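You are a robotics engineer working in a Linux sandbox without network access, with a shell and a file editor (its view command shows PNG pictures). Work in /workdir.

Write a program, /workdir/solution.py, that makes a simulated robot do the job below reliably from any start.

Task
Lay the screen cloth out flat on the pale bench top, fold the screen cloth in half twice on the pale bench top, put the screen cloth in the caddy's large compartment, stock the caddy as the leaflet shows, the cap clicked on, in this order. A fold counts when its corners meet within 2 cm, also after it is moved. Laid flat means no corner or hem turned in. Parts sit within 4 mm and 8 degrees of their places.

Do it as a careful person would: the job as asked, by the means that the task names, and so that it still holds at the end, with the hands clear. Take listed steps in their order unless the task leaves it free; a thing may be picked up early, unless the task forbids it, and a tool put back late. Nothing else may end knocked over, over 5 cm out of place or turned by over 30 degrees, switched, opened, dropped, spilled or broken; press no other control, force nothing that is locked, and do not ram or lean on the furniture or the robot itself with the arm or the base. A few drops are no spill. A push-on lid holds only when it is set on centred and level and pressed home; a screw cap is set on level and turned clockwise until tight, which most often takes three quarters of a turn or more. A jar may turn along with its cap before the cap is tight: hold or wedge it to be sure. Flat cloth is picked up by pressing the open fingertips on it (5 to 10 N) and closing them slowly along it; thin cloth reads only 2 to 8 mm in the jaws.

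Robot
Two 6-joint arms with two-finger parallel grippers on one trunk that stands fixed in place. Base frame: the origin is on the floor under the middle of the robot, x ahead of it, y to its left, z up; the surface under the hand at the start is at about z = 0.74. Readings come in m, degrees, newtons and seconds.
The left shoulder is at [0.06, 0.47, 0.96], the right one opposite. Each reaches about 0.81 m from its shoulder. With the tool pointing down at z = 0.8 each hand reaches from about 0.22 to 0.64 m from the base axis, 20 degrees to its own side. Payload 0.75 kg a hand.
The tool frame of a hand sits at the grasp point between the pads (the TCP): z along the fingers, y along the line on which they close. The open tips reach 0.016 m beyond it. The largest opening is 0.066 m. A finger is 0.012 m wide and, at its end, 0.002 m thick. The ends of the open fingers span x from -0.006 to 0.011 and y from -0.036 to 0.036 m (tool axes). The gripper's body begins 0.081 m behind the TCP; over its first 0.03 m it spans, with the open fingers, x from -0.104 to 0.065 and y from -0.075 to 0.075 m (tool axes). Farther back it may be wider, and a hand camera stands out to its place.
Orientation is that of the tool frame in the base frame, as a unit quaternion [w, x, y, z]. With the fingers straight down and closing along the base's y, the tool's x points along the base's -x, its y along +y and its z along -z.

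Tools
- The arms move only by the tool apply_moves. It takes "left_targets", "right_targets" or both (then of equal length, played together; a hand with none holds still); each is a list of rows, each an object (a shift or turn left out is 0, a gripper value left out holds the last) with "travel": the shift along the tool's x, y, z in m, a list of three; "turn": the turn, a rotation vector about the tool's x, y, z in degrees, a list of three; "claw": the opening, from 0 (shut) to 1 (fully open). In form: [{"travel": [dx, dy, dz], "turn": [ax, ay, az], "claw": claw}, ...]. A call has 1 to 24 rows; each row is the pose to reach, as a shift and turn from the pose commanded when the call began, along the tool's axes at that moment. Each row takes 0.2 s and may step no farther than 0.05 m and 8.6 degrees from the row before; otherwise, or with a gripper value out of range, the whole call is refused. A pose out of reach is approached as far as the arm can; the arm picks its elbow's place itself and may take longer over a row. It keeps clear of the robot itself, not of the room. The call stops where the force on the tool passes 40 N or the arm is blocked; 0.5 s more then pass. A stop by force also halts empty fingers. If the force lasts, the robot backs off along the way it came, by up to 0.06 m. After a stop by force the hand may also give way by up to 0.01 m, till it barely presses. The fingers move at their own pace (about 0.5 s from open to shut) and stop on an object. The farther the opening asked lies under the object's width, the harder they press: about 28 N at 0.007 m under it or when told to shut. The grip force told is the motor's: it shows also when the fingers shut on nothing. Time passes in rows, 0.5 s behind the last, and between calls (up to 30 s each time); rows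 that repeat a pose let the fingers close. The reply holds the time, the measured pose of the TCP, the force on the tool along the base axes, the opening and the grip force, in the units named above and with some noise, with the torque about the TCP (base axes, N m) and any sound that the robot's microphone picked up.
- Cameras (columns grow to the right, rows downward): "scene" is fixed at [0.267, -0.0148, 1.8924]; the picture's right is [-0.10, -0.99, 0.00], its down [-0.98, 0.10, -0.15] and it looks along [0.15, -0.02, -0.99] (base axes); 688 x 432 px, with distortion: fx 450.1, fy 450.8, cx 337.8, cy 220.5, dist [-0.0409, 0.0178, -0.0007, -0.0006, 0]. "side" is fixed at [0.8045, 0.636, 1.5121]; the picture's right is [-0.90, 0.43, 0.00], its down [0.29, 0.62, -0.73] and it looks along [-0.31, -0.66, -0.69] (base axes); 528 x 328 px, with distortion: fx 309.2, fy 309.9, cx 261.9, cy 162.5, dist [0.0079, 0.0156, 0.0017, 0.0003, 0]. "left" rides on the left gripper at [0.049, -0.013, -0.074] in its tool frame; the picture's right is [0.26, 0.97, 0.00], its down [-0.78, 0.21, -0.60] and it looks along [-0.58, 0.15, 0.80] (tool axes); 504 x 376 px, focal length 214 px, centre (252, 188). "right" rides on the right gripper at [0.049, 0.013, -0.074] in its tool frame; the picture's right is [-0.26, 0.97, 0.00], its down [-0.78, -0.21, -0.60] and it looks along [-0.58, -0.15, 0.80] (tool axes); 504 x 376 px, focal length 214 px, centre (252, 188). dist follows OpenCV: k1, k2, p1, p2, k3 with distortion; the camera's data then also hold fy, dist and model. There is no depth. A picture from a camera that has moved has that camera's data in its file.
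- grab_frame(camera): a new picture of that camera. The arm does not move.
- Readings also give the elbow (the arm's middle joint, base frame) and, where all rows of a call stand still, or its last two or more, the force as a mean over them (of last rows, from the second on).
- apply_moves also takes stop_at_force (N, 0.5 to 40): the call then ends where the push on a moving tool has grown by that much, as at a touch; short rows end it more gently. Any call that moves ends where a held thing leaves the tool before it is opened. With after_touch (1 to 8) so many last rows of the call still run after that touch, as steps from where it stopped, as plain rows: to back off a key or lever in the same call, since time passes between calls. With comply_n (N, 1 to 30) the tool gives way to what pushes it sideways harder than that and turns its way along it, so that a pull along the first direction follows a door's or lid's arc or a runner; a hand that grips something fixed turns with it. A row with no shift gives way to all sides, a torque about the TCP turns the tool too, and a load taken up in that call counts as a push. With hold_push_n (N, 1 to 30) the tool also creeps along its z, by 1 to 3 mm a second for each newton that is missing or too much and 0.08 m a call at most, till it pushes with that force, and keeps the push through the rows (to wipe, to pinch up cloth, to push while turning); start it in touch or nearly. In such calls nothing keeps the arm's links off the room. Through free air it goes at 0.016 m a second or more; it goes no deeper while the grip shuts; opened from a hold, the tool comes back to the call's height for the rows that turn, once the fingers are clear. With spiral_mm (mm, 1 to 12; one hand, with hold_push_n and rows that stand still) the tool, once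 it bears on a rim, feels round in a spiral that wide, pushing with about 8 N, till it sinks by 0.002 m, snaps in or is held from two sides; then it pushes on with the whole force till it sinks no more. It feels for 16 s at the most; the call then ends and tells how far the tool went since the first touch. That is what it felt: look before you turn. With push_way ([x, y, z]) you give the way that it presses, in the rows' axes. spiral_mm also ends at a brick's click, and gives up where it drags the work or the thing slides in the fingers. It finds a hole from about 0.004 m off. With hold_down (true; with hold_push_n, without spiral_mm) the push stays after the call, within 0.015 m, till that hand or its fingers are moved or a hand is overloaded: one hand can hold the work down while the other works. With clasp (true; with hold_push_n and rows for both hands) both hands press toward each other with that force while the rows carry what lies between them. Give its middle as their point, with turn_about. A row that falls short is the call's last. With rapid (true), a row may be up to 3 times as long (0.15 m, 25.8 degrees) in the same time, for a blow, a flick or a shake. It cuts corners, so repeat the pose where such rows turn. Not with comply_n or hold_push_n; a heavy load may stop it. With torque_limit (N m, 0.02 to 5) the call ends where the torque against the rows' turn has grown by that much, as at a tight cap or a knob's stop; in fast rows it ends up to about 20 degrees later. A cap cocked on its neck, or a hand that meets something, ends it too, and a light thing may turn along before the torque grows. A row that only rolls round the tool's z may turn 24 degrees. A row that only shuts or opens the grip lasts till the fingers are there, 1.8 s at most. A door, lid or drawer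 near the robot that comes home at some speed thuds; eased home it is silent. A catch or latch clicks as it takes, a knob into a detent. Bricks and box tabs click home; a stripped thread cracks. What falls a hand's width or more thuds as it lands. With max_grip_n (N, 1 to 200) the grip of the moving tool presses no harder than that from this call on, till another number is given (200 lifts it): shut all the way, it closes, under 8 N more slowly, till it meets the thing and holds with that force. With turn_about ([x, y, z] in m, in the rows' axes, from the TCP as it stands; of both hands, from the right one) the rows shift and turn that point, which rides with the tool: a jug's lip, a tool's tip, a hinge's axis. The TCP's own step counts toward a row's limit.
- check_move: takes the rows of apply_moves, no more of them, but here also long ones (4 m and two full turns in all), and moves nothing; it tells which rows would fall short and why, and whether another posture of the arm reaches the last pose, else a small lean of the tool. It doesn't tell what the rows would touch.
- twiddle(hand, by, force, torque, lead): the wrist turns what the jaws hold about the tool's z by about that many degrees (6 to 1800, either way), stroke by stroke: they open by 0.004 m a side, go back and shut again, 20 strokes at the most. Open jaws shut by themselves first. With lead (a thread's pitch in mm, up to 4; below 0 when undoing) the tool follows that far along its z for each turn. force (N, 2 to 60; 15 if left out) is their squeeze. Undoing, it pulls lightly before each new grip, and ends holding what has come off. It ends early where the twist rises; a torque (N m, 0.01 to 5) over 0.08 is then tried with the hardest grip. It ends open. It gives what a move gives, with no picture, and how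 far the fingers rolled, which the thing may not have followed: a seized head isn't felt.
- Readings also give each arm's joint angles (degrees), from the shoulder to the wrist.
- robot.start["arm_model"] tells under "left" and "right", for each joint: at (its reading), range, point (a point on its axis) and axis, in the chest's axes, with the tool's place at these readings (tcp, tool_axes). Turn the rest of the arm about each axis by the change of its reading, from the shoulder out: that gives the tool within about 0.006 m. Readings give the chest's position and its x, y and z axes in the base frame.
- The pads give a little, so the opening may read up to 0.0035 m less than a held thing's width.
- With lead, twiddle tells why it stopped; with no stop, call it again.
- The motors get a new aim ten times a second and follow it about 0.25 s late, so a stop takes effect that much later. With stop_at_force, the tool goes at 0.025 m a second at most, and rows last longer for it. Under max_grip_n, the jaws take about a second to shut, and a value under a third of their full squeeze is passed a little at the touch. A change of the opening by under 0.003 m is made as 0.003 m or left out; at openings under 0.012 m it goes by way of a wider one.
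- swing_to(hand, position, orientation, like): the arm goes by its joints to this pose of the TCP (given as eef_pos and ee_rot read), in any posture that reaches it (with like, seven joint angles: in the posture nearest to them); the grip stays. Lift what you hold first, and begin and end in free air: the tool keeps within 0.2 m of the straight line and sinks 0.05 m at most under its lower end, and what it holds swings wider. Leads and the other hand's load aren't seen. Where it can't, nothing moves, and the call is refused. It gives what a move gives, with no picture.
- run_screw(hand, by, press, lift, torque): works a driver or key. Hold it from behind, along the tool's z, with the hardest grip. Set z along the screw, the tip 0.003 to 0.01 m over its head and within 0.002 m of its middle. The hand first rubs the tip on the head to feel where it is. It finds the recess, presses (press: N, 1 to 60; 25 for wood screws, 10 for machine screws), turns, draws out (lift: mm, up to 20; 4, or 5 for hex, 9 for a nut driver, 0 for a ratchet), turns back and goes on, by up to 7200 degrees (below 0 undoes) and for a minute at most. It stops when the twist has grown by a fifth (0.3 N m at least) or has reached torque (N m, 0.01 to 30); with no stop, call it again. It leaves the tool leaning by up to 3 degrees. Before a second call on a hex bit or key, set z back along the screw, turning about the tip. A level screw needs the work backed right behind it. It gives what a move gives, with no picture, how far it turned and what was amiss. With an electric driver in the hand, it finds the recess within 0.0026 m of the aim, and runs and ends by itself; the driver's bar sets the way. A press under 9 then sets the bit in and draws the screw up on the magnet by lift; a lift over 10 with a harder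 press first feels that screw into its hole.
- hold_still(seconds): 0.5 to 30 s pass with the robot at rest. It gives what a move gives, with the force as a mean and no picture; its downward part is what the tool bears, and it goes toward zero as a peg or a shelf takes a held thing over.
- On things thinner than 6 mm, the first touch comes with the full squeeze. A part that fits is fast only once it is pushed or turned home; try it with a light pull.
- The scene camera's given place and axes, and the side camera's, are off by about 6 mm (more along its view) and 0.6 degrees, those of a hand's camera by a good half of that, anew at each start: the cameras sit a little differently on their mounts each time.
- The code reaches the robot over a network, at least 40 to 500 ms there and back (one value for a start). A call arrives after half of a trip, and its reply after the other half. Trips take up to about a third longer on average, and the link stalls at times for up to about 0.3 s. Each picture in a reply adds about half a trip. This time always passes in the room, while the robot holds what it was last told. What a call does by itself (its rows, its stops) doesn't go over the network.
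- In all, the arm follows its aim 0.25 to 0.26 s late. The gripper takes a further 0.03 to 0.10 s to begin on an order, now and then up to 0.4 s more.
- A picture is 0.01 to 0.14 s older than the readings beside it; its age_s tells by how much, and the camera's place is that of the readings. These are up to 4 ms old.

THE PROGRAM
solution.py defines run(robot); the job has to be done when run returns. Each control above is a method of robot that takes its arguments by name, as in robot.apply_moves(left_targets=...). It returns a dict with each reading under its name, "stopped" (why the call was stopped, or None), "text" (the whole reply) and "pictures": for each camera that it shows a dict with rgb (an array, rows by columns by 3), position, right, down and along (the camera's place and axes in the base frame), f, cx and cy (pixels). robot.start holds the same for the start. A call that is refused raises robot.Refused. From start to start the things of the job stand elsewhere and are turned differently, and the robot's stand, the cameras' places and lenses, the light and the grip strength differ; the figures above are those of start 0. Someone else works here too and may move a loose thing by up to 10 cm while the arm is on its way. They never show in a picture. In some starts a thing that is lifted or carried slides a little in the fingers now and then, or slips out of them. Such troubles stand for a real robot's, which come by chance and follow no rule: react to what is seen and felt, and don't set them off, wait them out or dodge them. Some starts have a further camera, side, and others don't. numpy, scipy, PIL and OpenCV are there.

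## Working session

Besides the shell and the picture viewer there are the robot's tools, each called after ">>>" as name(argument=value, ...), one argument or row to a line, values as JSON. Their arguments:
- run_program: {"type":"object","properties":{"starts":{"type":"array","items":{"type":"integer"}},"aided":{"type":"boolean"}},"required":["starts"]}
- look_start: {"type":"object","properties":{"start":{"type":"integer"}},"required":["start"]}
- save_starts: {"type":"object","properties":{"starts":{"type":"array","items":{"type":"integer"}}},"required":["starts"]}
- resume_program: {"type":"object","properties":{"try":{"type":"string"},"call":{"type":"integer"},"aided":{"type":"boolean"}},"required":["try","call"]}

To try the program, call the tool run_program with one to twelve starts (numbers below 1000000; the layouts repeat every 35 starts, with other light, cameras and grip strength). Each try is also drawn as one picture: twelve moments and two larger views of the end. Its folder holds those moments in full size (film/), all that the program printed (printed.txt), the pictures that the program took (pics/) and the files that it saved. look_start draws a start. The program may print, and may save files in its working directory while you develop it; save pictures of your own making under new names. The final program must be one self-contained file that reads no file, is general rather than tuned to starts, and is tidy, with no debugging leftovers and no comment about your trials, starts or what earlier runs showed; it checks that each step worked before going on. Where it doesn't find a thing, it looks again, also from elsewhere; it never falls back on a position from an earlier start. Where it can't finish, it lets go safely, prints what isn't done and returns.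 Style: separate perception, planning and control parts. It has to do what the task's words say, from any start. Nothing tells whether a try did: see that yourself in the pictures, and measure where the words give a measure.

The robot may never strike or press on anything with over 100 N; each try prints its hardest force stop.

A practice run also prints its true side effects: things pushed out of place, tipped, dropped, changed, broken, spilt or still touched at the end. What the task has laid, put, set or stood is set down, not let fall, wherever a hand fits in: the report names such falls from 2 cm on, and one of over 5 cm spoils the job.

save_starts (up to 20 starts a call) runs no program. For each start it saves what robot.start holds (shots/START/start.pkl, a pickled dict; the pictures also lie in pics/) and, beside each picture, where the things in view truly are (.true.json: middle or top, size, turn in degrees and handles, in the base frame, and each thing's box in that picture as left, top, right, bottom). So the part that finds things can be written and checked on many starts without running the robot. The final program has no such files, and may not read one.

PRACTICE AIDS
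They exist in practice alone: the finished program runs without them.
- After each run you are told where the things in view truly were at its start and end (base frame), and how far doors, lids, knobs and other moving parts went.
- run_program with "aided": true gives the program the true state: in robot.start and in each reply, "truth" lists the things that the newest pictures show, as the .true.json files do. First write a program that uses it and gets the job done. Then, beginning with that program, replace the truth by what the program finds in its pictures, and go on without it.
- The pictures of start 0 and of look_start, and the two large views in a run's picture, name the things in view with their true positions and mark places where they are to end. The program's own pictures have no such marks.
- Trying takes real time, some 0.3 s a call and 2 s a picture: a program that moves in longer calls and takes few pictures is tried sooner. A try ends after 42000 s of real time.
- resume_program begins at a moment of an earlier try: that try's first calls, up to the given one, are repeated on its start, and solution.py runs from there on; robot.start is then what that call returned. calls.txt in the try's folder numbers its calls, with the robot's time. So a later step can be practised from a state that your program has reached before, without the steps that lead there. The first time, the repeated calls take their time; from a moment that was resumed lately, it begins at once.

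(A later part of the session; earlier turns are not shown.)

View /workdir/view/a.png

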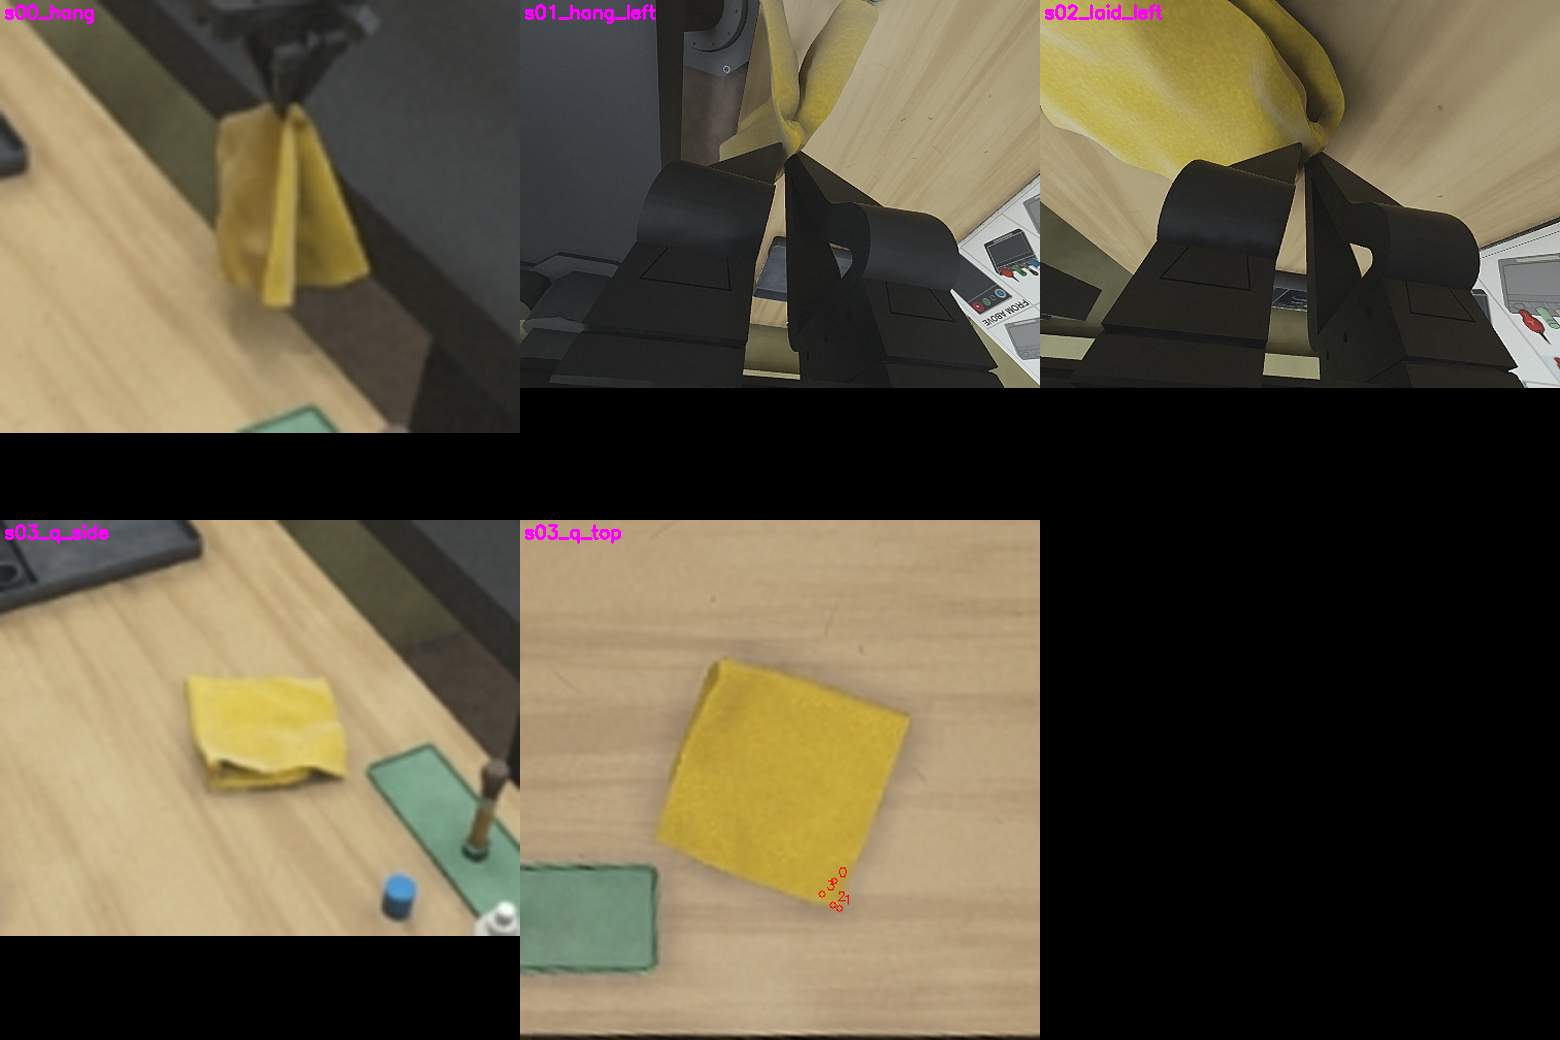

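```bash
cd /workdir/src; cat > 31_plan_hands.py <<'E'


# ======================================================================================
# Planning: pinches, and ways for one or two hands that hold the cloth
# ======================================================================================

PINCH_OPENING = 0.035
ROW_STEP = 0.03
WRIST_REACH = 0.592


def lean_to_reach(side, tips, hand=HAND + TIP[2], reach=WRIST_REACH):
    """How far the fingers must lean away from the shoulder to bring their tips to these points; 180 out of reach."""
    way = np.asarray(tips) - SHOULDER[side]
    share = (length(way) ** 2 + hand ** 2 - reach ** 2) / (2 * hand * length(way))
    lean = np.degrees(np.arctan2(way[..., 2], length(way[..., :2])) + np.arcsin(np.clip(share, -1, 1)))
    return np.where(share < 0.99, lean, 180.0)


def reaching(errors, tip, yaw, tilt=0.0):
    """A pose with the fingers tilted towards the heading yaw, and leaning outwards no more than they must; or None."""
    radial = rot_z(heading(tip - SHOULDER[errors.side]))
    axes = radial.T @ hand_axes(yaw, tilt)
    out, across, up = axes[:, 2] * (HAND + TIP[2])
    least = lean_to_reach(errors.side, tip, np.hypot(out, up), np.sqrt(WRIST_REACH ** 2 - across ** 2))
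    for lean in np.arange(max(least - np.degrees(np.arctan2(out, -up)), 0), 95, 2.0):
        pose = Pose.with_tip(tip, radial @ rot_y(-lean) @ axes)
        if reach_left(errors, pose) > 1.5:
            return pose
    return None


def level_tilt(side, tip, yaw):
    """The least tilt with which level fingertips reach a point; 0 if there is none."""
    tilts = np.array(sorted(range(-32, 42, 2), key=abs))
    wrists = [Pose.with_tip(tip, hand_axes(yaw, tilt)).point([0, 0, -HAND]) for tilt in tilts]
    return float(tilts[np.argmax(length(np.array(wrists) - SHOULDER[side]) < WRIST_REACH)])


def filled_in(keys, turning=6.0):
    """Rows from key to key; a key is x, y, z, a heading, and anything else that changes evenly."""
    keys = np.array(keys, float)
    counts = np.maximum(length(np.diff(keys[:, :3], axis=0)) / ROW_STEP, abs(np.diff(keys[:, 3])) / turning).astype(int) + 1
    return np.vstack([np.linspace(a, b, count + 1)[1:] for a, b, count in zip(keys, keys[1:], counts)])


def hand_path(errors, rows):
    """Poses for rows of x, y, z, yaw and tilt; None if one is out of reach."""
    path = []
    for row in rows:
        path.append(reaching(errors, np.array(row[:3]), *row[3:]))
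        if path[-1] is None:
            return None
    return path


def bar_tip(side, key):
    """Where a hand's tips are for a key of the bar: the middle, heading and length of the line from left to right."""
    return np.r_[key[:2] + MIRROR[side] * key[4] / 2 * direction(key[3]), key[2]]


def bar_paths(errors, keys, twists):
    """Poses of both hands for keys of the bar. Near the bench the fingertips are level, where they can be."""
    paths = {}
    tilts = [[level_tilt(side, bar_tip(side, key), key[3] + twists[side]) * (key[2] < BENCH_Z + 0.05) for side in SIDES]
             for key in np.array(keys)]
    rows = filled_in(np.c_[keys, tilts])
    for i, side in enumerate(SIDES):
        paths[side] = hand_path(errors[side], [[*bar_tip(side, row), row[3] + twists[side], row[5 + i]] for row in rows])
        if paths[side] is None:
            return None
    return paths


def paths_clear(paths, solids, margin=0.003):
    """Whether there are paths, and hands with shut fingers keep clear of each other and of the solids on them."""
    if paths is None or None in paths.values():
        return False
    some = {side: path[::-2] for side, path in paths.items()}
    return (all(clearance(hand_balls(pose, 0.004), solids) > margin for path in some.values() for pose in path)
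            and (len(some) == 1 or paths_apart(some) > 0.008))


@dataclass
class Spot:
    """A place on the cloth to pinch. The fingers raise a ridge with this heading, give or take the slack."""
    place: np.ndarray
    ridge: float
    slack: float = 30.0
    opening: float = PINCH_OPENING


@dataclass
class Pinch:
    """A way to pinch a spot with both fingertips on the bench."""
    place: np.ndarray
    yaw: float
    tilt: float
    opening: float
    cost: float = 0.0

    def above(self, height):
        """The pose with the fingertips' lowest edge so high over the bench."""
        lowest = 0.005 * abs(np.sin(np.radians(self.tilt)))
        return Pose.with_tip(at_height(self.place, BENCH_Z + height + lowest), hand_axes(self.yaw, self.tilt))

    def key(self, height):
        return [*self.place, BENCH_Z + height, self.yaw, self.tilt]

    def possible(self, errors, solids):
        return (all(reach_left(errors, self.above(height)) > 1 for height in (-0.004, 0.035))
                and reaching(errors, at_height(self.place, SAFE_Z), self.yaw, self.tilt) is not None
                and all(clearance(hand_balls(self.above(height), self.opening + 0.004), solids) > 0.003
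                        for height in (0, 0.03, 0.07)))


def pinches(errors, spot, solids):
    """The ways for one hand to pinch a spot, best first."""
    found, radial = [], heading(spot.place - SHOULDER[errors.side][:2])
    if lean_to_reach(errors.side, at_height(spot.place, BENCH_Z)) > 42:
        return found
    for flip, off in itertools.product((0, 180), np.arange(-90, 90, 15.0)):
        yaw = radial + wrap(spot.ridge + flip + off - radial)
        least = level_tilt(errors.side, at_height(spot.place, BENCH_Z), yaw)
        for tilt in (least, least + np.copysign(12, least)) if abs(off) <= spot.slack else ():
            option = Pinch(spot.place, yaw, tilt, spot.opening, (off / 40) ** 2 + (tilt / 35) ** 2 + ((yaw - radial) / 200) ** 2)
            if abs(tilt) < 42 and option.possible(errors, solids):
                found.append(option)
                break
    return sorted(found, key=lambda option: option.cost)


def pinch_pairs(errors, spots, solids):
    """The ways to pinch two spots, the first with the left hand, best first."""
    left = pinches(errors["left"], spots[0], solids)
    right = pinches(errors["right"], spots[1], solids) if left else []
    for pair in sorted(itertools.product(left, right), key=lambda pair: pair[0].cost + pair[1].cost):
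        if arms_apart({side: option.above(0) for side, option in zip(SIDES, pair)}) > 0.015:
            yield dict(zip(SIDES, pair))


def bar_between(grips, height=0.0):
    """The key of the bar between two pinches, and each hand's yaw against it."""
    left, right = (grips[side].place for side in SIDES)
    way = -90 + wrap(heading(right - left) + 90)
    return np.r_[(left + right) / 2, BENCH_Z + height, way, length(right - left)], {side: grips[side].yaw - way for side in SIDES}


def trail(hang, end=0.008):
    """Ways back from the end, and heights, along which a hanging cloth first grazes the bench and is then paid out."""
    return np.array([(hang + 0.045, hang + 0.01), (hang - 0.015, hang - 0.01), (0.02, end + 0.017), (0.0, end)])


def trail_keys(end, way, hang, *rest, last=0.008):
    """Keys that lay a hanging cloth down behind fingertips that travel towards the heading way."""
    return np.array([[*(end - back * direction(way)), BENCH_Z + height, *rest] for back, height in trail(hang, last)])


def lay_sites(bench, sides, gap, hang, ways, shape):
    """Ends and headings for laying the cloth down, best first. The shape is its outline about the end: (ahead, left)."""
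    grid = Grid(bench.place(0.02, 0.84), bench.place(0.42, 0.26), 0.0125)
    ends, solids, sites = grid.xy.reshape(-1, 2), [bench.tray, bench.caddy, *bench.standing()], []
    outline = resampled(np.array(shape), 0.03)
    for way, cost in ways.items():
        cloth = ends[:, None] + outline @ rot_z(way)[:2, :2].T
        room = np.min([solid.beside(cloth) - 0.06 * (solid.top > CARRY_Z) for solid in solids]
                      + [cloth[..., 0] - bench.corner[0] + 0.008, bench.corner[0] + 0.46 - cloth[..., 0]], axis=(0, 2))
        cost = cost + (np.maximum(0.022 - room, 0) / 0.012) ** 2
        for side, (back, height) in itertools.product(sides, trail(hang)[[0, 3]]):
            tips = ends - back * direction(way) + [0, -MIRROR[side] * gap / 2] @ rot_z(wrap(way, 180))[:2, :2].T
            lean = np.maximum(lean_to_reach(side, np.c_[tips, np.full(len(tips), BENCH_Z + height)]), 0)
            cost = cost + (lean / (25 if back == 0 else 60)) ** 2 + 50 * (lean > (42 if back == 0 else 90))
            cost = cost + (np.maximum(tips[:, 0] - bench.corner[0] - 0.44, 0) / 0.01) ** 2 + (np.maximum(0.26 - tips[:, 0], 0) / 0.02) ** 2
        sites += [(cost[i], ends[i], way) for i in np.argsort(cost)[:40:5]]
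    return [(end, way) for cost, end, way in sorted(sites, key=lambda site: site[0])]
E
cat > 33_plan_cloth.py <<'E'


# ======================================================================================
# Planning: spreading the cloth
# ======================================================================================

HEM_GAP = CLOTH_SIDE - 0.024      # between two pinches at the ends of a hem
TOWARDS = {180 + turn: (turn / 25) ** 2 for turn in range(-40, 41, 10)}
AWAY = {turn: (turn / 25) ** 2 for turn in range(-40, 41, 10)}


def tip_spot(cloth, tip, ridge, slack, inset=0.027):
    return Spot(cloth.points[tip] - inset * cloth.outward(tip), ridge, slack)


def hem_spots(cloth, tips):
    """Spots by two tips. At a square corner the pinch lies close to the side, clear of the hem between them."""
    ends = cloth.points[list(tips)]
    along = unit(ends[1] - ends[0])
    inward = np.array([-along[1], along[0]]) * np.sign(np.cross(np.r_[along, 0], np.r_[cloth.middle - ends[0], 0])[2])
    spots = []
    for tip, end, way in zip(tips, ends, (along, -along)):
        spot, square = tip_spot(cloth, tip, heading(along), 75), end + 0.013 * way + 0.023 * inward
        spots.append(replace(spot, place=square) if cloth.depth(square)[0] > 0.009 else spot)
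    return spots


def tip_doubt(cloth, tip):
    """What speaks against a tip of the outline being one of the cloth's corners."""
    near, far = cloth.angles(0.018)[tip], cloth.angles(0.045)[tip]
    return (max(near - 105, 0) / 18) ** 2 + (max(far - 100, 0) / 22) ** 2


def tip_pairs(cloth, last_held):
    """Pairs of tips with what speaks against them: the ends of a hem are best, opposite corners next."""
    pairs = []
    for tips in itertools.combinations(cloth.tips()[:8], 2):
        ends = cloth.points[list(tips)]
        span = length(ends[1] - ends[0])
        hem = ((span - 0.287) / (0.022 if span > 0.287 else 0.04)) ** 2 + min((cloth.bulge(*tips) / 0.025) ** 2, 2.5)
        again = len(last_held) == 2 and cdist(ends, last_held).min(1).max() < 0.06
        cost = min(hem, 3.5 + ((span - 0.4) / 0.07) ** 2) + sum(tip_doubt(cloth, tip) for tip in tips)
        pairs.append((cost + 3 * again, tips, again))
    return sorted(pairs, key=lambda pair: pair[0])


def plan_two_hands(errors, bench, last_held):
    """The best two pinches for stretching the cloth, and whether they are the last ones over again; or None."""
    cloth, solids, best = bench.cloth, bench.solids(), (8.0, None)
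    for cost, tips, again in tip_pairs(cloth, last_held):
        for order in (tips, tips[::-1]) if cost < best[0] else ():
            for grips in itertools.islice(pinch_pairs(errors, hem_spots(cloth, order), solids), 6):
                total = cost + 0.3 * sum(grip.cost for grip in grips.values())
                if total < best[0] and paths_clear(raising_bar(errors, bench, grips)[0], solids):
                    best = total, (grips, again)
    log('pairs', [(round(float(c), 1), mm(cloth.points[t[0]]), mm(cloth.points[t[1]])) for c, t, a in tip_pairs(cloth, last_held)[:3]], 'best %.1f' % best[0])  #D
    return best[1]


def raising_bar(errors, bench, grips):
    """Paths that lift the cloth by two pinches and bring it before the robot, and the bar's key there."""
    key, twists = bar_between(grips, 0.035)
    top = np.array([bench.corner[0] / 2 + 0.31, bench.work_area().middle[1] / 2 + 0.05, BENCH_Z + 0.34, -90, key[4]])
    halfway = np.r_[0.6 * key[:2] + 0.2 * (bench.cloth.middle + top[:2]), BENCH_Z + 0.2, key[3:]]
    return bar_paths(errors, [key, halfway, top], twists), top


def plan_bar_lay(errors, bench, key, twists, hang, ways, shape, last=0.008):
    """Paths that take a cloth that hangs from two hands down to the bench; None if there are none."""
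    for end, way in lay_sites(bench, SIDES, key[4], hang, ways, shape)[:30]:
        keys = trail_keys(end, way, hang, wrap(way, 180) - 90, key[4], last=last)
        over = np.r_[keys[0, :2], max(keys[0, 2], min(key[2], keys[0, 2] + 0.03)), keys[0, 3:]]
        paths = bar_paths(errors, [key, over, *keys], twists)
        if paths_clear(paths, bench.solids()):
            log('site', mm(end), way, 'hang', hang)  #D
            return paths
    return None


def sheet_shape(gap, hang, ahead=0.02):
    """The outline of a cloth that trails behind a bar: a triangle behind a long bar, else a rectangle."""
    half = gap / 2 + 0.012
    back = 0.03 if gap > 0.33 else half
    return [(ahead, half), (-hang, back), (-hang, -back), (ahead, -half)]


def plan_one_hand(errors, bench, last_held, tries):
    """A pinch at a tip, and a path that lets the cloth hang from it and lays it out as a strip; or None."""
    cloth, solids, options = bench.cloth, bench.solids(), []
    tips = cloth.tips(widest=170)
    for tip, side in itertools.product(tips[:8], SIDES):
        spot = tip_spot(cloth, tip, heading(cloth.outward(tip)) + 90, 90, 0.025 + 0.006 * min(tries, 3))
        held_before = len(last_held) and length(last_held - spot.place).min() < 0.04
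        merit = length(cloth.points[tip] - cloth.middle) / 0.05 - tip_doubt(cloth, tip) - 3 * held_before
        options += [(0.3 * grip.cost - merit, side, grip) for grip in pinches(errors[side], spot, solids)[:3]]
    hang = 0.385
    for _, side, grip in sorted(options, key=lambda option: option[0]):
        ways = {-MIRROR[side] * way: ((way - 70) / 25) ** 2 for way in range(30, 101, 10)}
        for end, way in lay_sites(bench, [side], 0, hang, ways, [(0.02, 0), (-0.25, 0.07), (-hang, 0), (-0.25, -0.07)])[:12]:
            top = at_height(cloth.middle, BENCH_Z + hang + 0.13)
            yaw = heading(end - SHOULDER[side][:2]) if abs(wrap(grip.yaw - heading(top - SHOULDER[side]))) < 100 else grip.yaw
            keys = trail_keys(end, way, hang, yaw, 0, last=0.012)
            rising = [grip.key(0.035), [*(grip.place + top[:2]) / 2, BENCH_Z + 0.17, grip.yaw, 0], [*top, yaw, 0],
                      [*(keys[0, :2] + top[:2]) / 2, top[2] - 0.02, yaw, 0]]
            paths = {side: hand_path(errors[side], filled_in([*rising, *keys]))}
            if paths_clear(paths, solids):
                log('strip', side, mm(grip.place), round(grip.yaw), grip.tilt, mm(end), way)  #D
                return {side: grip}, paths
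    return None
E
cat > 51_cloth_skills.py <<'E'


# ======================================================================================
# Control: pinching, stretching and laying the cloth
# ======================================================================================

CLOTH_HELD = 0.0009               # shut fingers read less than this when they are empty
LET_GO = 0.032                    # at a smaller opening the cloth clings to the fingers


class Mishap(Exception):
    """Something went wrong that a fresh look and another try may mend."""


def follow(rig, paths, **options):
    """Follow paths with hands that hold the cloth."""
    stopped = rig.play(paths, **options)["stopped"]
    if stopped or any(rig.arms[side].width < CLOTH_HELD for side in paths):
        raise Mishap(f"the cloth is not in the fingers, or the hand was stopped: {stopped}")


def resting_rows(pose, count):
    """Rows that all but stand still, so that the fingers move at the rows' pace."""
    return [pose.shifted(UP * 0.0002 * (row % 2)) for row in range(count)]


def pinch(rig, grips, press=0.004, rows=8):
    """Press the open fingertips on the cloth, close them slowly, and lift a little."""
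    over = {side: reaching(rig.arms[side].errors, at_height(grip.place, SAFE_Z), grip.yaw, grip.tilt) for side, grip in grips.items()}
    rig.travel(over, openings={side: grip.opening for side, grip in grips.items()})
    stopped = rig.glide({side: grip.above(0.018) for side, grip in grips.items()}, 0.2, max_grip_n=200)["stopped"]
    if stopped or any(length(rig.arms[side].pose.tip - rig.arms[side].goal.tip) > 0.012 for side in grips):
        raise Mishap("a hand met something on its way to the cloth")
    paths = {side: [grip.above(height) for height in np.linspace(0.018, -press, 6)[1:]] + resting_rows(grip.above(-press), rows + 5)
             for side, grip in grips.items()}
    stopped = rig.play(paths, {side: np.r_[[grip.opening] * 6, np.linspace(grip.opening, 0, rows + 1)] for side, grip in grips.items()})["stopped"]
    log('pinched', {side: (mm(grip.place), round(grip.yaw), grip.tilt, rig.arms[side].width, mm(rig.arms[side].pose.tip - grip.above(0).tip), round(float(rig.arms[side].force[2]))) for side, grip in grips.items()})  #D
    if stopped:
        raise Mishap(f"the pinch was stopped: {stopped}")
    follow(rig, {side: straight(rig.arms[side].goal, grip.above(0.035), count=4) for side, grip in grips.items()})


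def stretch(rig, key, twists):
    """Draw the hands apart till the cloth between them is taut; give the bar's key then."""
    gap = lambda: length(rig.arms["left"].pose.tip - rig.arms["right"].pose.tip)
    while key[4] < 0.42:
        wider = key + [0, 0, 0, 0, 0.014]
        paths = bar_paths(rig.errors, [key, wider], twists)
        if paths is None:
            break
        follow(rig, paths)
        key = wider
        if key[4] - gap() > 0.006:
            break
    log('taut', mm(gap()), mm(key[4]), [rig.arms[side].width for side in SIDES])  #D
    return np.r_[key[:4], gap() - 0.004]


def smooth_out(rig, sides, rows=8):
    """Open the fingers while they bear lightly on the bench, which takes the ridge out of the cloth."""
    down = {side: Pose.with_tip(at_height(rig.arms[side].goal.tip, BENCH_Z - 0.001), rig.arms[side].goal.axes) for side in sides}
    rig.glide(down, speed=0.05)
    rig.play({side: resting_rows(pose, rows + 2) for side, pose in down.items()},
             {side: np.linspace(0, 0.04, rows + 1)[1:] for side in sides})


def release(rig, sides):
    """Let go of the cloth and lift the hands clear of it; give the places where they were."""
    places = np.array([rig.arms[side].pose.tip[:2] for side in sides])
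    if any(rig.arms[side].opening < LET_GO for side in sides):
        rig.grip({side: LET_GO for side in sides}, rows=2)
    rig.glide({side: rig.arms[side].goal.shifted(UP * 0.05) for side in sides}, speed=0.12)
    return places


def put_down_anyhow(rig, bench):
    """After a mishap, lower whatever of the cloth is still held on to the bench and let go."""
    for side in SIDES:
        if not rig.arms[side].in_step:
            rig.resume(side)
    held = [side for side in SIDES if rig.arms[side].opening < 0.01 and rig.arms[side].width > CLOTH_HELD]
    if len(held) == 1 and rig.arms[held[0]].pose.tip[2] > SAFE_Z:
        arm = rig.arms[held[0]]
        rig.stow(*(side for side in SIDES if side not in held))
        place = bench.work_area().middle + [-0.05, 0.05 - 0.06 * MIRROR[arm.side]]
        yaw = heading(place - SHOULDER[arm.side][:2])
        rig.travel({arm.side: reaching(arm.errors, at_height(place, arm.pose.tip[2]), yaw)})
        rig.move(arm.side, reaching(arm.errors, at_height(place, BENCH_Z + 0.05), yaw))
    elif held:
        rig.glide({side: rig.arms[side].goal.shifted(UP * min(BENCH_Z + 0.05 - rig.arms[side].goal.tip[2], 0)) for side in held})
    rig.grip({side: 0.05 for side in SIDES}, rows=2)
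E
cat > 63_cloth_jobs.py <<'E'


# ======================================================================================
# The job: the cloth
# ======================================================================================

def stretch_and_lay(rig, bench, grips, again):
    """Lift the cloth by two pinches, pull it taut and lay it down; give the places where it was let go."""
    paths, key = raising_bar(rig.errors, bench, grips)
    twists = bar_between(grips)[1]
    pinch(rig, grips)
    follow(rig, paths)
    key = stretch(rig, key, twists)
    by_hem = abs(key[4] - HEM_GAP) < 0.03
    hang = 0.275 if by_hem else 0.21 if key[4] > 0.33 else 0.29
    clog('hang')  #D
    paths = plan_bar_lay(rig.errors, bench, key, twists, hang, TOWARDS if by_hem and not again else AWAY, sheet_shape(key[4], hang))
    if paths is None:
        raise Mishap("there is no way to lay the cloth down")
    follow(rig, paths)
    if by_hem and all(abs(path[-1].axes[2, 1]) < 0.05 for path in paths.values()):
        smooth_out(rig, SIDES)
    return release(rig, SIDES)


def hang_and_lay(rig, grips, paths):
    pinch(rig, grips)
    follow(rig, paths)
    return release(rig, list(grips))


def lay_flat(rig, bench):
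    """Work on the cloth till it lies flat."""
    last_held, mishaps = np.zeros((0, 2)), 0
    for attempt in range(12):
        scene = clear_room(rig, bench)
        if bench.cloth is None:
            raise Trouble("the cloth cannot be seen")
        csnap(scene, bench, 'f%d' % attempt, last_held)  #D
        if lies_flat(bench.cloth):
            return
        try:
            two = plan_two_hands(rig.errors, bench, last_held)
            one = None if two else plan_one_hand(rig.errors, bench, last_held, mishaps)
            if not one and not two:
                raise Trouble("no hand can get at the cloth")
            last_held, mishaps = stretch_and_lay(rig, bench, *two) if two else hang_and_lay(rig, *one), 0
        except Mishap as mishap:
            log('MISHAP', mishap)  #D
            mishaps += 1
            put_down_anyhow(rig, bench)
    raise Trouble("the cloth could not be laid out flat")
E
python3 - <<'E'
s=open('52_part_skills.py').read()
s=s.replace('''class Mishap(Exception):
    """Something went wrong that a fresh look and another try may mend."""


''','').replace("radial, least=6)","radial, tilt=6)")
open('52_part_skills.py','w').write(s)
s=open('30_plan_base.py').read()
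a=s.index('def leaning'); b=s.index('def ball_box')
s=s[:a]+s[b:]
open('30_plan_base.py','w').write(s)
s=open('24_bench.py').read()
a=s.index('    def solids(self, without')
s=s[:a]+'''    def standing(self, without=()):
        sightings = [sighting for sighting in (*self.loose.values(), *map(self.seat, self.seated)) if sighting.part not in without]
        return [solid for sighting in sightings for solid in sighting.solids()]

    def solids(self, without=()):
        return self.fixtures() + self.tray.hollow(BENCH_Z + LINING) + self.caddy_solids() + self.standing(without)
'''
open('24_bench.py','w').write(s)
s=open('22_cloth_view.py').read()
s=s.replace("CLOTH_Z = BENCH_Z + 0.002\n","CLOTH_SIDE = 0.294\nCLOTH_Z = BENCH_Z + 0.002\n")
s=s.replace('''

def see_cloth(''','''
    def bulge(self, first, second):
        """How far the outline strays from the straight line between two of its points, on the straighter side."""
        low, high = sorted((first, second))
        along = unit(self.points[high] - self.points[low])
        off = abs((self.points - self.points[low]) @ [-along[1], along[0]])
        return float(min(off[low:high + 1].max(), np.r_[off[high:], off[:low + 1]].max()))

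    def corners(self):
        """The indices of the four points that lie farthest into the corners of the smallest box round the outline."""
        angle = cv2.minAreaRect(self.points.astype(np.float32) * 1000)[2]
        return [int((self.points @ direction(angle + 45 + 90 * k)).argmax()) for k in range(4)]

    def sides(self):
        """The lengths of the sides between those corners, and how far the outline strays from each."""
        corners = self.corners()
        pairs = list(zip(corners, corners[1:] + corners[:1]))
        return np.array([(length(self.points[a] - self.points[b]), self.bulge(a, b)) for a, b in pairs]).T


def lies_flat(cloth):
    """Whether the outline is that of the whole square, with all its corners and hems out."""
    lengths, bulges = cloth.sides()
    return (cloth.area > 0.93 * CLOTH_SIDE ** 2 and lengths.min() > CLOTH_SIDE - 0.02 and bulges.max() < 0.012
            and cloth.angles(0.018)[cloth.corners()].max() < 112)


def see_cloth(''')
open('22_cloth_view.py','w').write(s)
E
cat >> ../dev/dbg.py <<'E'
def tc():
    t=TRUTH.get('screen cloth'); return np.array(t['own_corners'])
def clog(tag):
    t=TRUTH.get('screen cloth')
    if t: C=tc(); log(tag,'corners',np.round(C*1000).astype(int).tolist(),'gaps',np.round(1000*length(C[:,None]-C[None])[np.triu_indices(4,1)]).astype(int).tolist(),'open',t['lies_open'],'top',t['top_z'],'' if t['n']==RIG[0].robot.n else 'old')
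def csnap(scene,bench,tag,extra=()):
    rig=RIG[0]; o=bench.cloth; clog(tag)
    if o is None: return
    l,b=o.sides(); log(tag,'area %.3f'%(o.area/CLOTH_SIDE**2),'sides',mm(l),'bulge',mm(b),'ang',o.angles(0.018)[o.corners()].round().tolist())
    top(rig,tag,scene,lo=bench.place(-0.02,1.04),hi=bench.place(0.46,0.08),cell=0.0016)
    pickle.dump(dict(view=pack(scene),outline=o.points,truth=dict(TRUTH),held=np.array(extra),corner=bench.corner,tray=(bench.tray.middle,bench.tray.yaw),caddy=(bench.caddy.middle,bench.caddy.yaw)),open('c%03d_%s.pkl'%(rig.robot.n,tag),'wb'))
E
cat > ../dev/t3.py <<'E'
def run(robot):
    rig=begin(robot); bench=Bench(get_ready(rig)); checkpoint(rig,'ready')
    try:
        lay_flat(rig,bench); checkpoint(rig,'flat')
    except Exception: log(traceback.format_exc())
E
cd ../dev; python3 build.py dbg.py t3.py; cat > a14.py <<'E'
from kd import *
from fake import *
import lib,time
lib.log=lambda *a:print(*a); lib.mm=lambda a:np.round(1000*np.asarray(a,float)).astype(int).tolist()
sq=np.array([[1,1],[-1,1],[-1,-1],[1,-1]])*0.147
for dx,dy in ((0,0),(0.05,0.1),(-0.05,-0.05),(0.05,-0.05),(-0.05,0.1)):
    b=fake_bench(dx,dy); print('==',dx,dy); t=time.time()
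    b.cloth=Outline(np.array([[.1,0],[0.03,0.03],[0,.1],[-0.04,0.03],[-.09,0],[-0.03,-0.04],[0,-.1],[0.04,-0.03]])+b.place(0.26,0.33))
    print(plan_two_hands(ERR,b,np.zeros((0,2))), plan_one_hand(ERR,b,np.zeros((0,2)),0) is not None,round(time.time()-t,1))
    b.cloth=Outline(sq+b.place(0.17,0.617)); p=plan_two_hands(ERR,b,np.zeros((0,2))); print(p and {s:(g.place.round(2),round(g.yaw),g.tilt) for s,g in p[0].items()},lies_flat(b.cloth),round(time.time()-t,1))
    paths,key=raising_bar(ERR,b,p[0]); tw=bar_between(p[0])[1]
    for gap,hang,ways in ((0.27,0.275,TOWARDS),(0.27,0.275,AWAY),(0.38,0.21,AWAY)):
        key[4]=gap; P=plan_bar_lay(ERR,b,key,tw,hang,ways,sheet_shape(gap,hang)); print('   ',P and (len(P['left']),[max(round(np.degrees(np.arccos(-q.axes[2,2]))) for q in P[s]) for s in SIDES],[round(P[s][-1].axes[2,1],2) for s in SIDES]),round(time.time()-t,1))
E
python3 a14.py
```

```text
== 0 0
pairs [(7.3, [510, 250], [510, 50]), (8.5, [610, 150], [421, 150]), (14.0, [610, 150], [510, 50])] best 8.0
strip left [509, 225] -3 0.0 [570, 220] 60.0
None True 0.5
pairs [(0.1, [567, 10], [567, -284]), (0.1, [273, 10], [273, -284]), (0.1, [273, -284], [567, -284])] best 0.1
{'left': (array([ 0.3, -0. ]), -90, 0.0), 'right': (array([ 0.3 , -0.27]), 90, 0.0)} True 0.9
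site [282, -118] 180 hang 0.275
    (25, [49, 20], [np.float64(0.0), np.float64(0.0)]) 1.2
site [595, -80] 10 hang 0.275
    (24, [30, 8], [np.float64(0.02), np.float64(-0.14)]) 1.5
site [520, -55] 0 hang 0.21
    (22, [0, 0], [np.float64(0.0), np.float64(0.0)]) 1.8
== 0.05 0.1
pairs [(7.3, [560, 350], [560, 150]), (8.5, [660, 250], [471, 250]), (14.0, [660, 250], [560, 150])] best 8.0
strip left [559, 325] -3 0.0 [620, 320] 60.0
None True 0.5
pairs [(0.1, [617, 110], [617, -184]), (0.1, [323, 110], [323, -184]), (0.1, [323, -184], [617, -184])] best 0.1
{'left': (array([0.35, 0.1 ]), -90, 0.0), 'right': (array([ 0.35, -0.17]), 90, 0.0)} True 0.9
site [332, -18] 180 hang 0.275
    (25, [45, 40], [np.float64(0.0), np.float64(0.0)]) 1.2
site [595, -18] 0 hang 0.275
    (25, [31, 21], [np.float64(0.03), np.float64(-0.03)]) 1.5
site [558, 20] 0 hang 0.21
    (22, [0, 0], [np.float64(0.0), np.float64(0.0)]) 1.8
== -0.05 -0.05
pairs [(7.3, [460, 200], [460, 0]), (8.5, [560, 100], [371, 100]), (14.0, [560, 100], [460, 0])] best 7.7
strip left [459, 175] -3 0.0 [520, 170] 60.0
({'left': Pinch(place=array([0.45846676, 0.17279515]), yaw=np.float64(89.92589758492318), tilt=0.0, opening=0.035, cost=np.float64(0.40096814758392096)), 'right': Pinch(place=array([0.46072702, 0.02728326]), yaw=np.float64(-105.0741024150768), tilt=-14.0, opening=0.035, cost=np.float64(0.9106727395437932))}, False) True 0.7
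pairs [(0.1, [517, -40], [517, -334]), (0.1, [223, -334], [223, -40]), (0.1, [517, -40], [223, -40])] best 0.1
{'left': (array([ 0.25, -0.05]), -90, 0.0), 'right': (array([ 0.25, -0.32]), 90, 0.0)} True 1.0
site [257, -168] 180 hang 0.275
    (25, [53, 10], [np.float64(0.0), np.float64(0.0)]) 1.4
site [595, -118] 10 hang 0.275
    (24, [43, 17], [np.float64(0.06), np.float64(-0.03)]) 1.7
site [520, -93] 0 hang 0.21
    (21, [2, 0], [np.float64(0.0), np.float64(0.0)]) 2.0
== 0.05 -0.05
pairs [(7.3, [560, 200], [560, 0]), (8.5, [660, 100], [471, 100]), (14.0, [660, 100], [560, 0])] best 8.0
strip left [559, 175] -3 0.0 [620, 170] 60.0
None True 0.5
pairs [(0.1, [617, -40], [617, -334]), (0.1, [323, -334], [323, -40]), (0.1, [617, -40], [323, -40])] best 0.1
{'left': (array([ 0.35, -0.05]), -90, 4.0), 'right': (array([ 0.35, -0.32]), 90, 0.0)} True 0.7
site [357, -180] 190 hang 0.275
    (26, [62, 40], [np.float64(0.0), np.float64(0.0)]) 1.0
site [607, -130] 10 hang 0.275
    (25, [41, 6], [np.float64(0.37), np.float64(-0.1)]) 1.4
site [532, -130] 0 hang 0.21
    (23, [17, 0], [np.float64(0.03), np.float64(0.0)]) 1.7
== -0.05 0.1
pairs [(7.3, [460, 350], [460, 150]), (8.5, [560, 250], [371, 250]), (14.0, [560, 250], [460, 150])] best 8.0
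strip left [459, 325] -3 0.0 [470, 320] 70.0
None True 0.5
pairs [(0.1, [517, 110], [517, -184]), (0.1, [223, 110], [223, -184]), (0.1, [223, -184], [517, -184])] best 0.1
{'left': (array([0.25, 0.1 ]), -90, 0.0), 'right': (array([ 0.25, -0.17]), 90, 0.0)} True 1.1
site [257, -18] 180 hang 0.275
    (24, [29, 25], [np.float64(0.0), np.float64(0.0)]) 1.4
site [582, -18] 0 hang 0.275
    (24, [23, 13], [np.float64(0.03), np.float64(-0.03)]) 1.8
site [520, 82] 0 hang 0.21
    (22, [0, 0], [np.float64(0.0), np.float64(0.0)]) 2.1
```

```bash
cd /workdir; wc -l src/*.py; cat dev/t3.py dev/dbg.py; cat src/63_cloth_jobs.py
```

```text
    23 src/00_head.py
   283 src/10_geometry.py
    76 src/20_percept_base.py
   197 src/21_calibration.py
   117 src/22_cloth_view.py
   338 src/23_things_view.py
   142 src/24_bench.py
    84 src/30_plan_base.py
   175 src/31_plan_hands.py
   209 src/32_plan_parts.py
   109 src/33_plan_cloth.py
   262 src/50_control.py
    91 src/51_cloth_skills.py
   217 src/52_part_skills.py
    35 src/60_setup.py
   119 src/62_part_jobs.py
    52 src/63_cloth_jobs.py
  2529 total
def run(robot):
    rig=begin(robot); bench=Bench(get_ready(rig)); checkpoint(rig,'ready')
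    try:
        lay_flat(rig,bench); checkpoint(rig,'flat')
    except Exception: log(traceback.format_exc())
import pickle, time, os, traceback
from PIL import Image
np.set_printoptions(precision=4, suppress=True, linewidth=250)
T0=time.time(); NP=[0]; RIG=[None]; TRUTH={}
def mm(a): return np.round(1000*np.asarray(a,float),1).tolist()
def log(*a):
    r=RIG[0]
    with open('log.txt','a') as f: print('[%d t%.0f]'%(r.robot.n,r.reply['t']) if r else '',*a,file=f)
def thing(rig,name): return TRUTH.get(name)
def true_part(rig,part):
    t=TRUTH.get(part.name)
    return 'TRUE(%s foot %.1f tilt %s%s)'%(mm(t['centre'][:2]),1000*t['foot_top_z'][0],t['tilt'],'' if t['n']==rig.robot.n else ' old') if t else 'TRUE?'
def shot(view,tag,pieces=(),k=1):
    im=np.ascontiguousarray(np.clip(view.rgb,0,255).astype(np.uint8))
    for P,c in pieces: cv2.polylines(im,[cv2.convexHull((view.project(P).clip(-2000,2000)*16).astype(np.int32))],True,(255,0,255),1,cv2.LINE_AA,4)
    Image.fromarray(im).save('s%03d_%s.jpg'%(RIG[0].robot.n,tag),quality=92)
def pack(v): return dict(rgb=np.clip(v.rgb+0.5,0,255).astype(np.uint8),place=v.pose.place,axes=v.pose.axes,focal=v.focal,centre=v.centre,dist=v.distortion,hidden=v.hidden)
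def state(rig):
    return dict(scene=(rig.scene_pose.place,rig.scene_pose.axes),arms={s:dict(e=a.errors.values,cmd=(a.command.place,a.command.axes),aim=a.aim,way=a.way,trim=a.trim,opening=a.opening) for s,a in rig.arms.items()})
def load_state(rig,name):
    d=pickle.load(open(name,'rb')); rig.scene_pose=Pose(*d['scene'])
    for s,a in rig.arms.items():
        v=d['arms'][s]; a.errors.values=v['e']; a.command=Pose(*v['cmd']); a.aim=v['aim']; a.way=v['way']; a.trim=v['trim']; a.opening=v['opening']; a.in_step=True
    rig.robot.n=d['n']; return d
class Counted:
    def __init__(s,robot,base=0): s._r=robot; s.n=base; s.start=robot.start; s.Refused=robot.Refused; s.note(robot.start)
    def note(s,r):
        for t in r.get('truth') or []: TRUTH[t['name']]={**t,'n':s.n}
    def __getattr__(s,k):
        f=getattr(s._r,k)
        def g(**kw):
            r=f(**kw); s.n+=1; s.note(r); L=r['text'].split('\n'); i=[j for j,l in enumerate(L) if l.startswith('chest axes')]
            note=[l for l in L[i[0]+1:] if not l.startswith('stops so far')] if i else []
            if note or r.get('stopped'): log('NOTE',k,' | '.join(note)[:400],'STOPPED',r.get('stopped'),{a:b for a,b in r.items() if 'sound' in a or 'hear' in a})
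            return r
        return g
def begin(robot,path=None):
    rig=RIG[0]=Rig(Counted(robot))
    if path: rig.extra=load_state(rig,'/workdir/runs/'+path)
    return rig
def checkpoint(rig,name,**extra):
    rig.take(rig.robot.hold_still(seconds=0.5))
    pickle.dump({**state(rig),'n':rig.robot.n,**extra},open(name+'.pkl','wb')); log('CHECKPOINT',name,'real %.0f'%(time.time()-T0))
def top_view(view,marks=(),lo=(0.2,-0.6),hi=(0.75,0.5),cell=0.0015,outline=None):
    g=Grid(np.array(lo),np.array(hi),cell); im=np.clip(cv2.remap(view.rgb.astype(np.float32),g.pixels(view),None,cv2.INTER_CUBIC),0,255).astype(np.uint8)
    if outline is not None: cv2.polylines(im,[(g.index(outline.points)[:,::-1]*16).astype(np.int32)],True,(0,0,255),1,cv2.LINE_AA,4)
    for k,m in enumerate(marks):
        p=tuple(int(v) for v in g.index(np.array(m))[::-1]); cv2.circle(im,p,3,(255,0,0),1); cv2.putText(im,str(k),(p[0]+4,p[1]-4),0,.4,(255,0,0),1)
    return im
def top(rig,tag,view=None,extra=(),**kw):
    view=view or rig.look('scene'); c=TRUTH.get('screen cloth') or {}
    Image.fromarray(top_view(view,list(c.get('own_corners',[]))+list(extra),**kw)).save('s%03d_%s_top.jpg'%(rig.robot.n,tag),quality=92)
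    return view
def keep(view,tag,h=None):
    rig=RIG[0]; d=dict(view=pack(view),truth={k:v for k,v in TRUTH.items()},n=rig.robot.n)
    if h is not None:
        hand=h.arm.pose; g=h.held.carried(h.grip,hand)
        d.update(part=h.part.name,side=h.side,hand=(hand.place,hand.axes),guess=(g.foot,g.axis),width=h.arm.width,seated=[p.name for p in h.bench.seated],caddy=(h.bench.caddy.middle,h.bench.caddy.yaw))
    pickle.dump(d,open('k%03d_%s.pkl'%(rig.robot.n,tag),'wb'))
def tc():
    t=TRUTH.get('screen cloth'); return np.array(t['own_corners'])
def clog(tag):
    t=TRUTH.get('screen cloth')
    if t: C=tc(); log(tag,'corners',np.round(C*1000).astype(int).tolist(),'gaps',np.round(1000*length(C[:,None]-C[None])[np.triu_indices(4,1)]).astype(int).tolist(),'open',t['lies_open'],'top',t['top_z'],'' if t['n']==RIG[0].robot.n else 'old')
def csnap(scene,bench,tag,extra=()):
    rig=RIG[0]; o=bench.cloth; clog(tag)
    if o is None: return
    l,b=o.sides(); log(tag,'area %.3f'%(o.area/CLOTH_SIDE**2),'sides',mm(l),'bulge',mm(b),'ang',o.angles(0.018)[o.corners()].round().tolist())
    top(rig,tag,scene,lo=bench.place(-0.02,1.04),hi=bench.place(0.46,0.08),cell=0.0016)
    pickle.dump(dict(view=pack(scene),outline=o.points,truth=dict(TRUTH),held=np.array(extra),corner=bench.corner,tray=(bench.tray.middle,bench.tray.yaw),caddy=(bench.caddy.middle,bench.caddy.yaw)),open('c%03d_%s.pkl'%(rig.robot.n,tag),'wb'))


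# ======================================================================================
# The job: the cloth
# ======================================================================================

def stretch_and_lay(rig, bench, grips, again):
    """Lift the cloth by two pinches, pull it taut and lay it down; give the places where it was let go."""
    paths, key = raising_bar(rig.errors, bench, grips)
    twists = bar_between(grips)[1]
    pinch(rig, grips)
    follow(rig, paths)
    key = stretch(rig, key, twists)
    by_hem = abs(key[4] - HEM_GAP) < 0.03
    hang = 0.275 if by_hem else 0.21 if key[4] > 0.33 else 0.29
    clog('hang')  #D
    paths = plan_bar_lay(rig.errors, bench, key, twists, hang, TOWARDS if by_hem and not again else AWAY, sheet_shape(key[4], hang))
    if paths is None:
        raise Mishap("there is no way to lay the cloth down")
    follow(rig, paths)
    if by_hem and all(abs(path[-1].axes[2, 1]) < 0.05 for path in paths.values()):
        smooth_out(rig, SIDES)
    return release(rig, SIDES)


def hang_and_lay(rig, grips, paths):
    pinch(rig, grips)
    follow(rig, paths)
    return release(rig, list(grips))


def lay_flat(rig, bench):
    """Work on the cloth till it lies flat."""
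    last_held, mishaps = np.zeros((0, 2)), 0
    for attempt in range(12):
        scene = clear_room(rig, bench)
        if bench.cloth is None:
            raise Trouble("the cloth cannot be seen")
        csnap(scene, bench, 'f%d' % attempt, last_held)  #D
        if lies_flat(bench.cloth):
            return
        try:
            two = plan_two_hands(rig.errors, bench, last_held)
            one = None if two else plan_one_hand(rig.errors, bench, last_held, mishaps)
            if not one and not two:
                raise Trouble("no hand can get at the cloth")
            last_held, mishaps = stretch_and_lay(rig, bench, *two) if two else hang_and_lay(rig, *one), 0
        except Mishap as mishap:
            log('MISHAP', mishap)  #D
            mishaps += 1
            put_down_anyhow(rig, bench)
    raise Trouble("the cloth could not be laid out flat")
```

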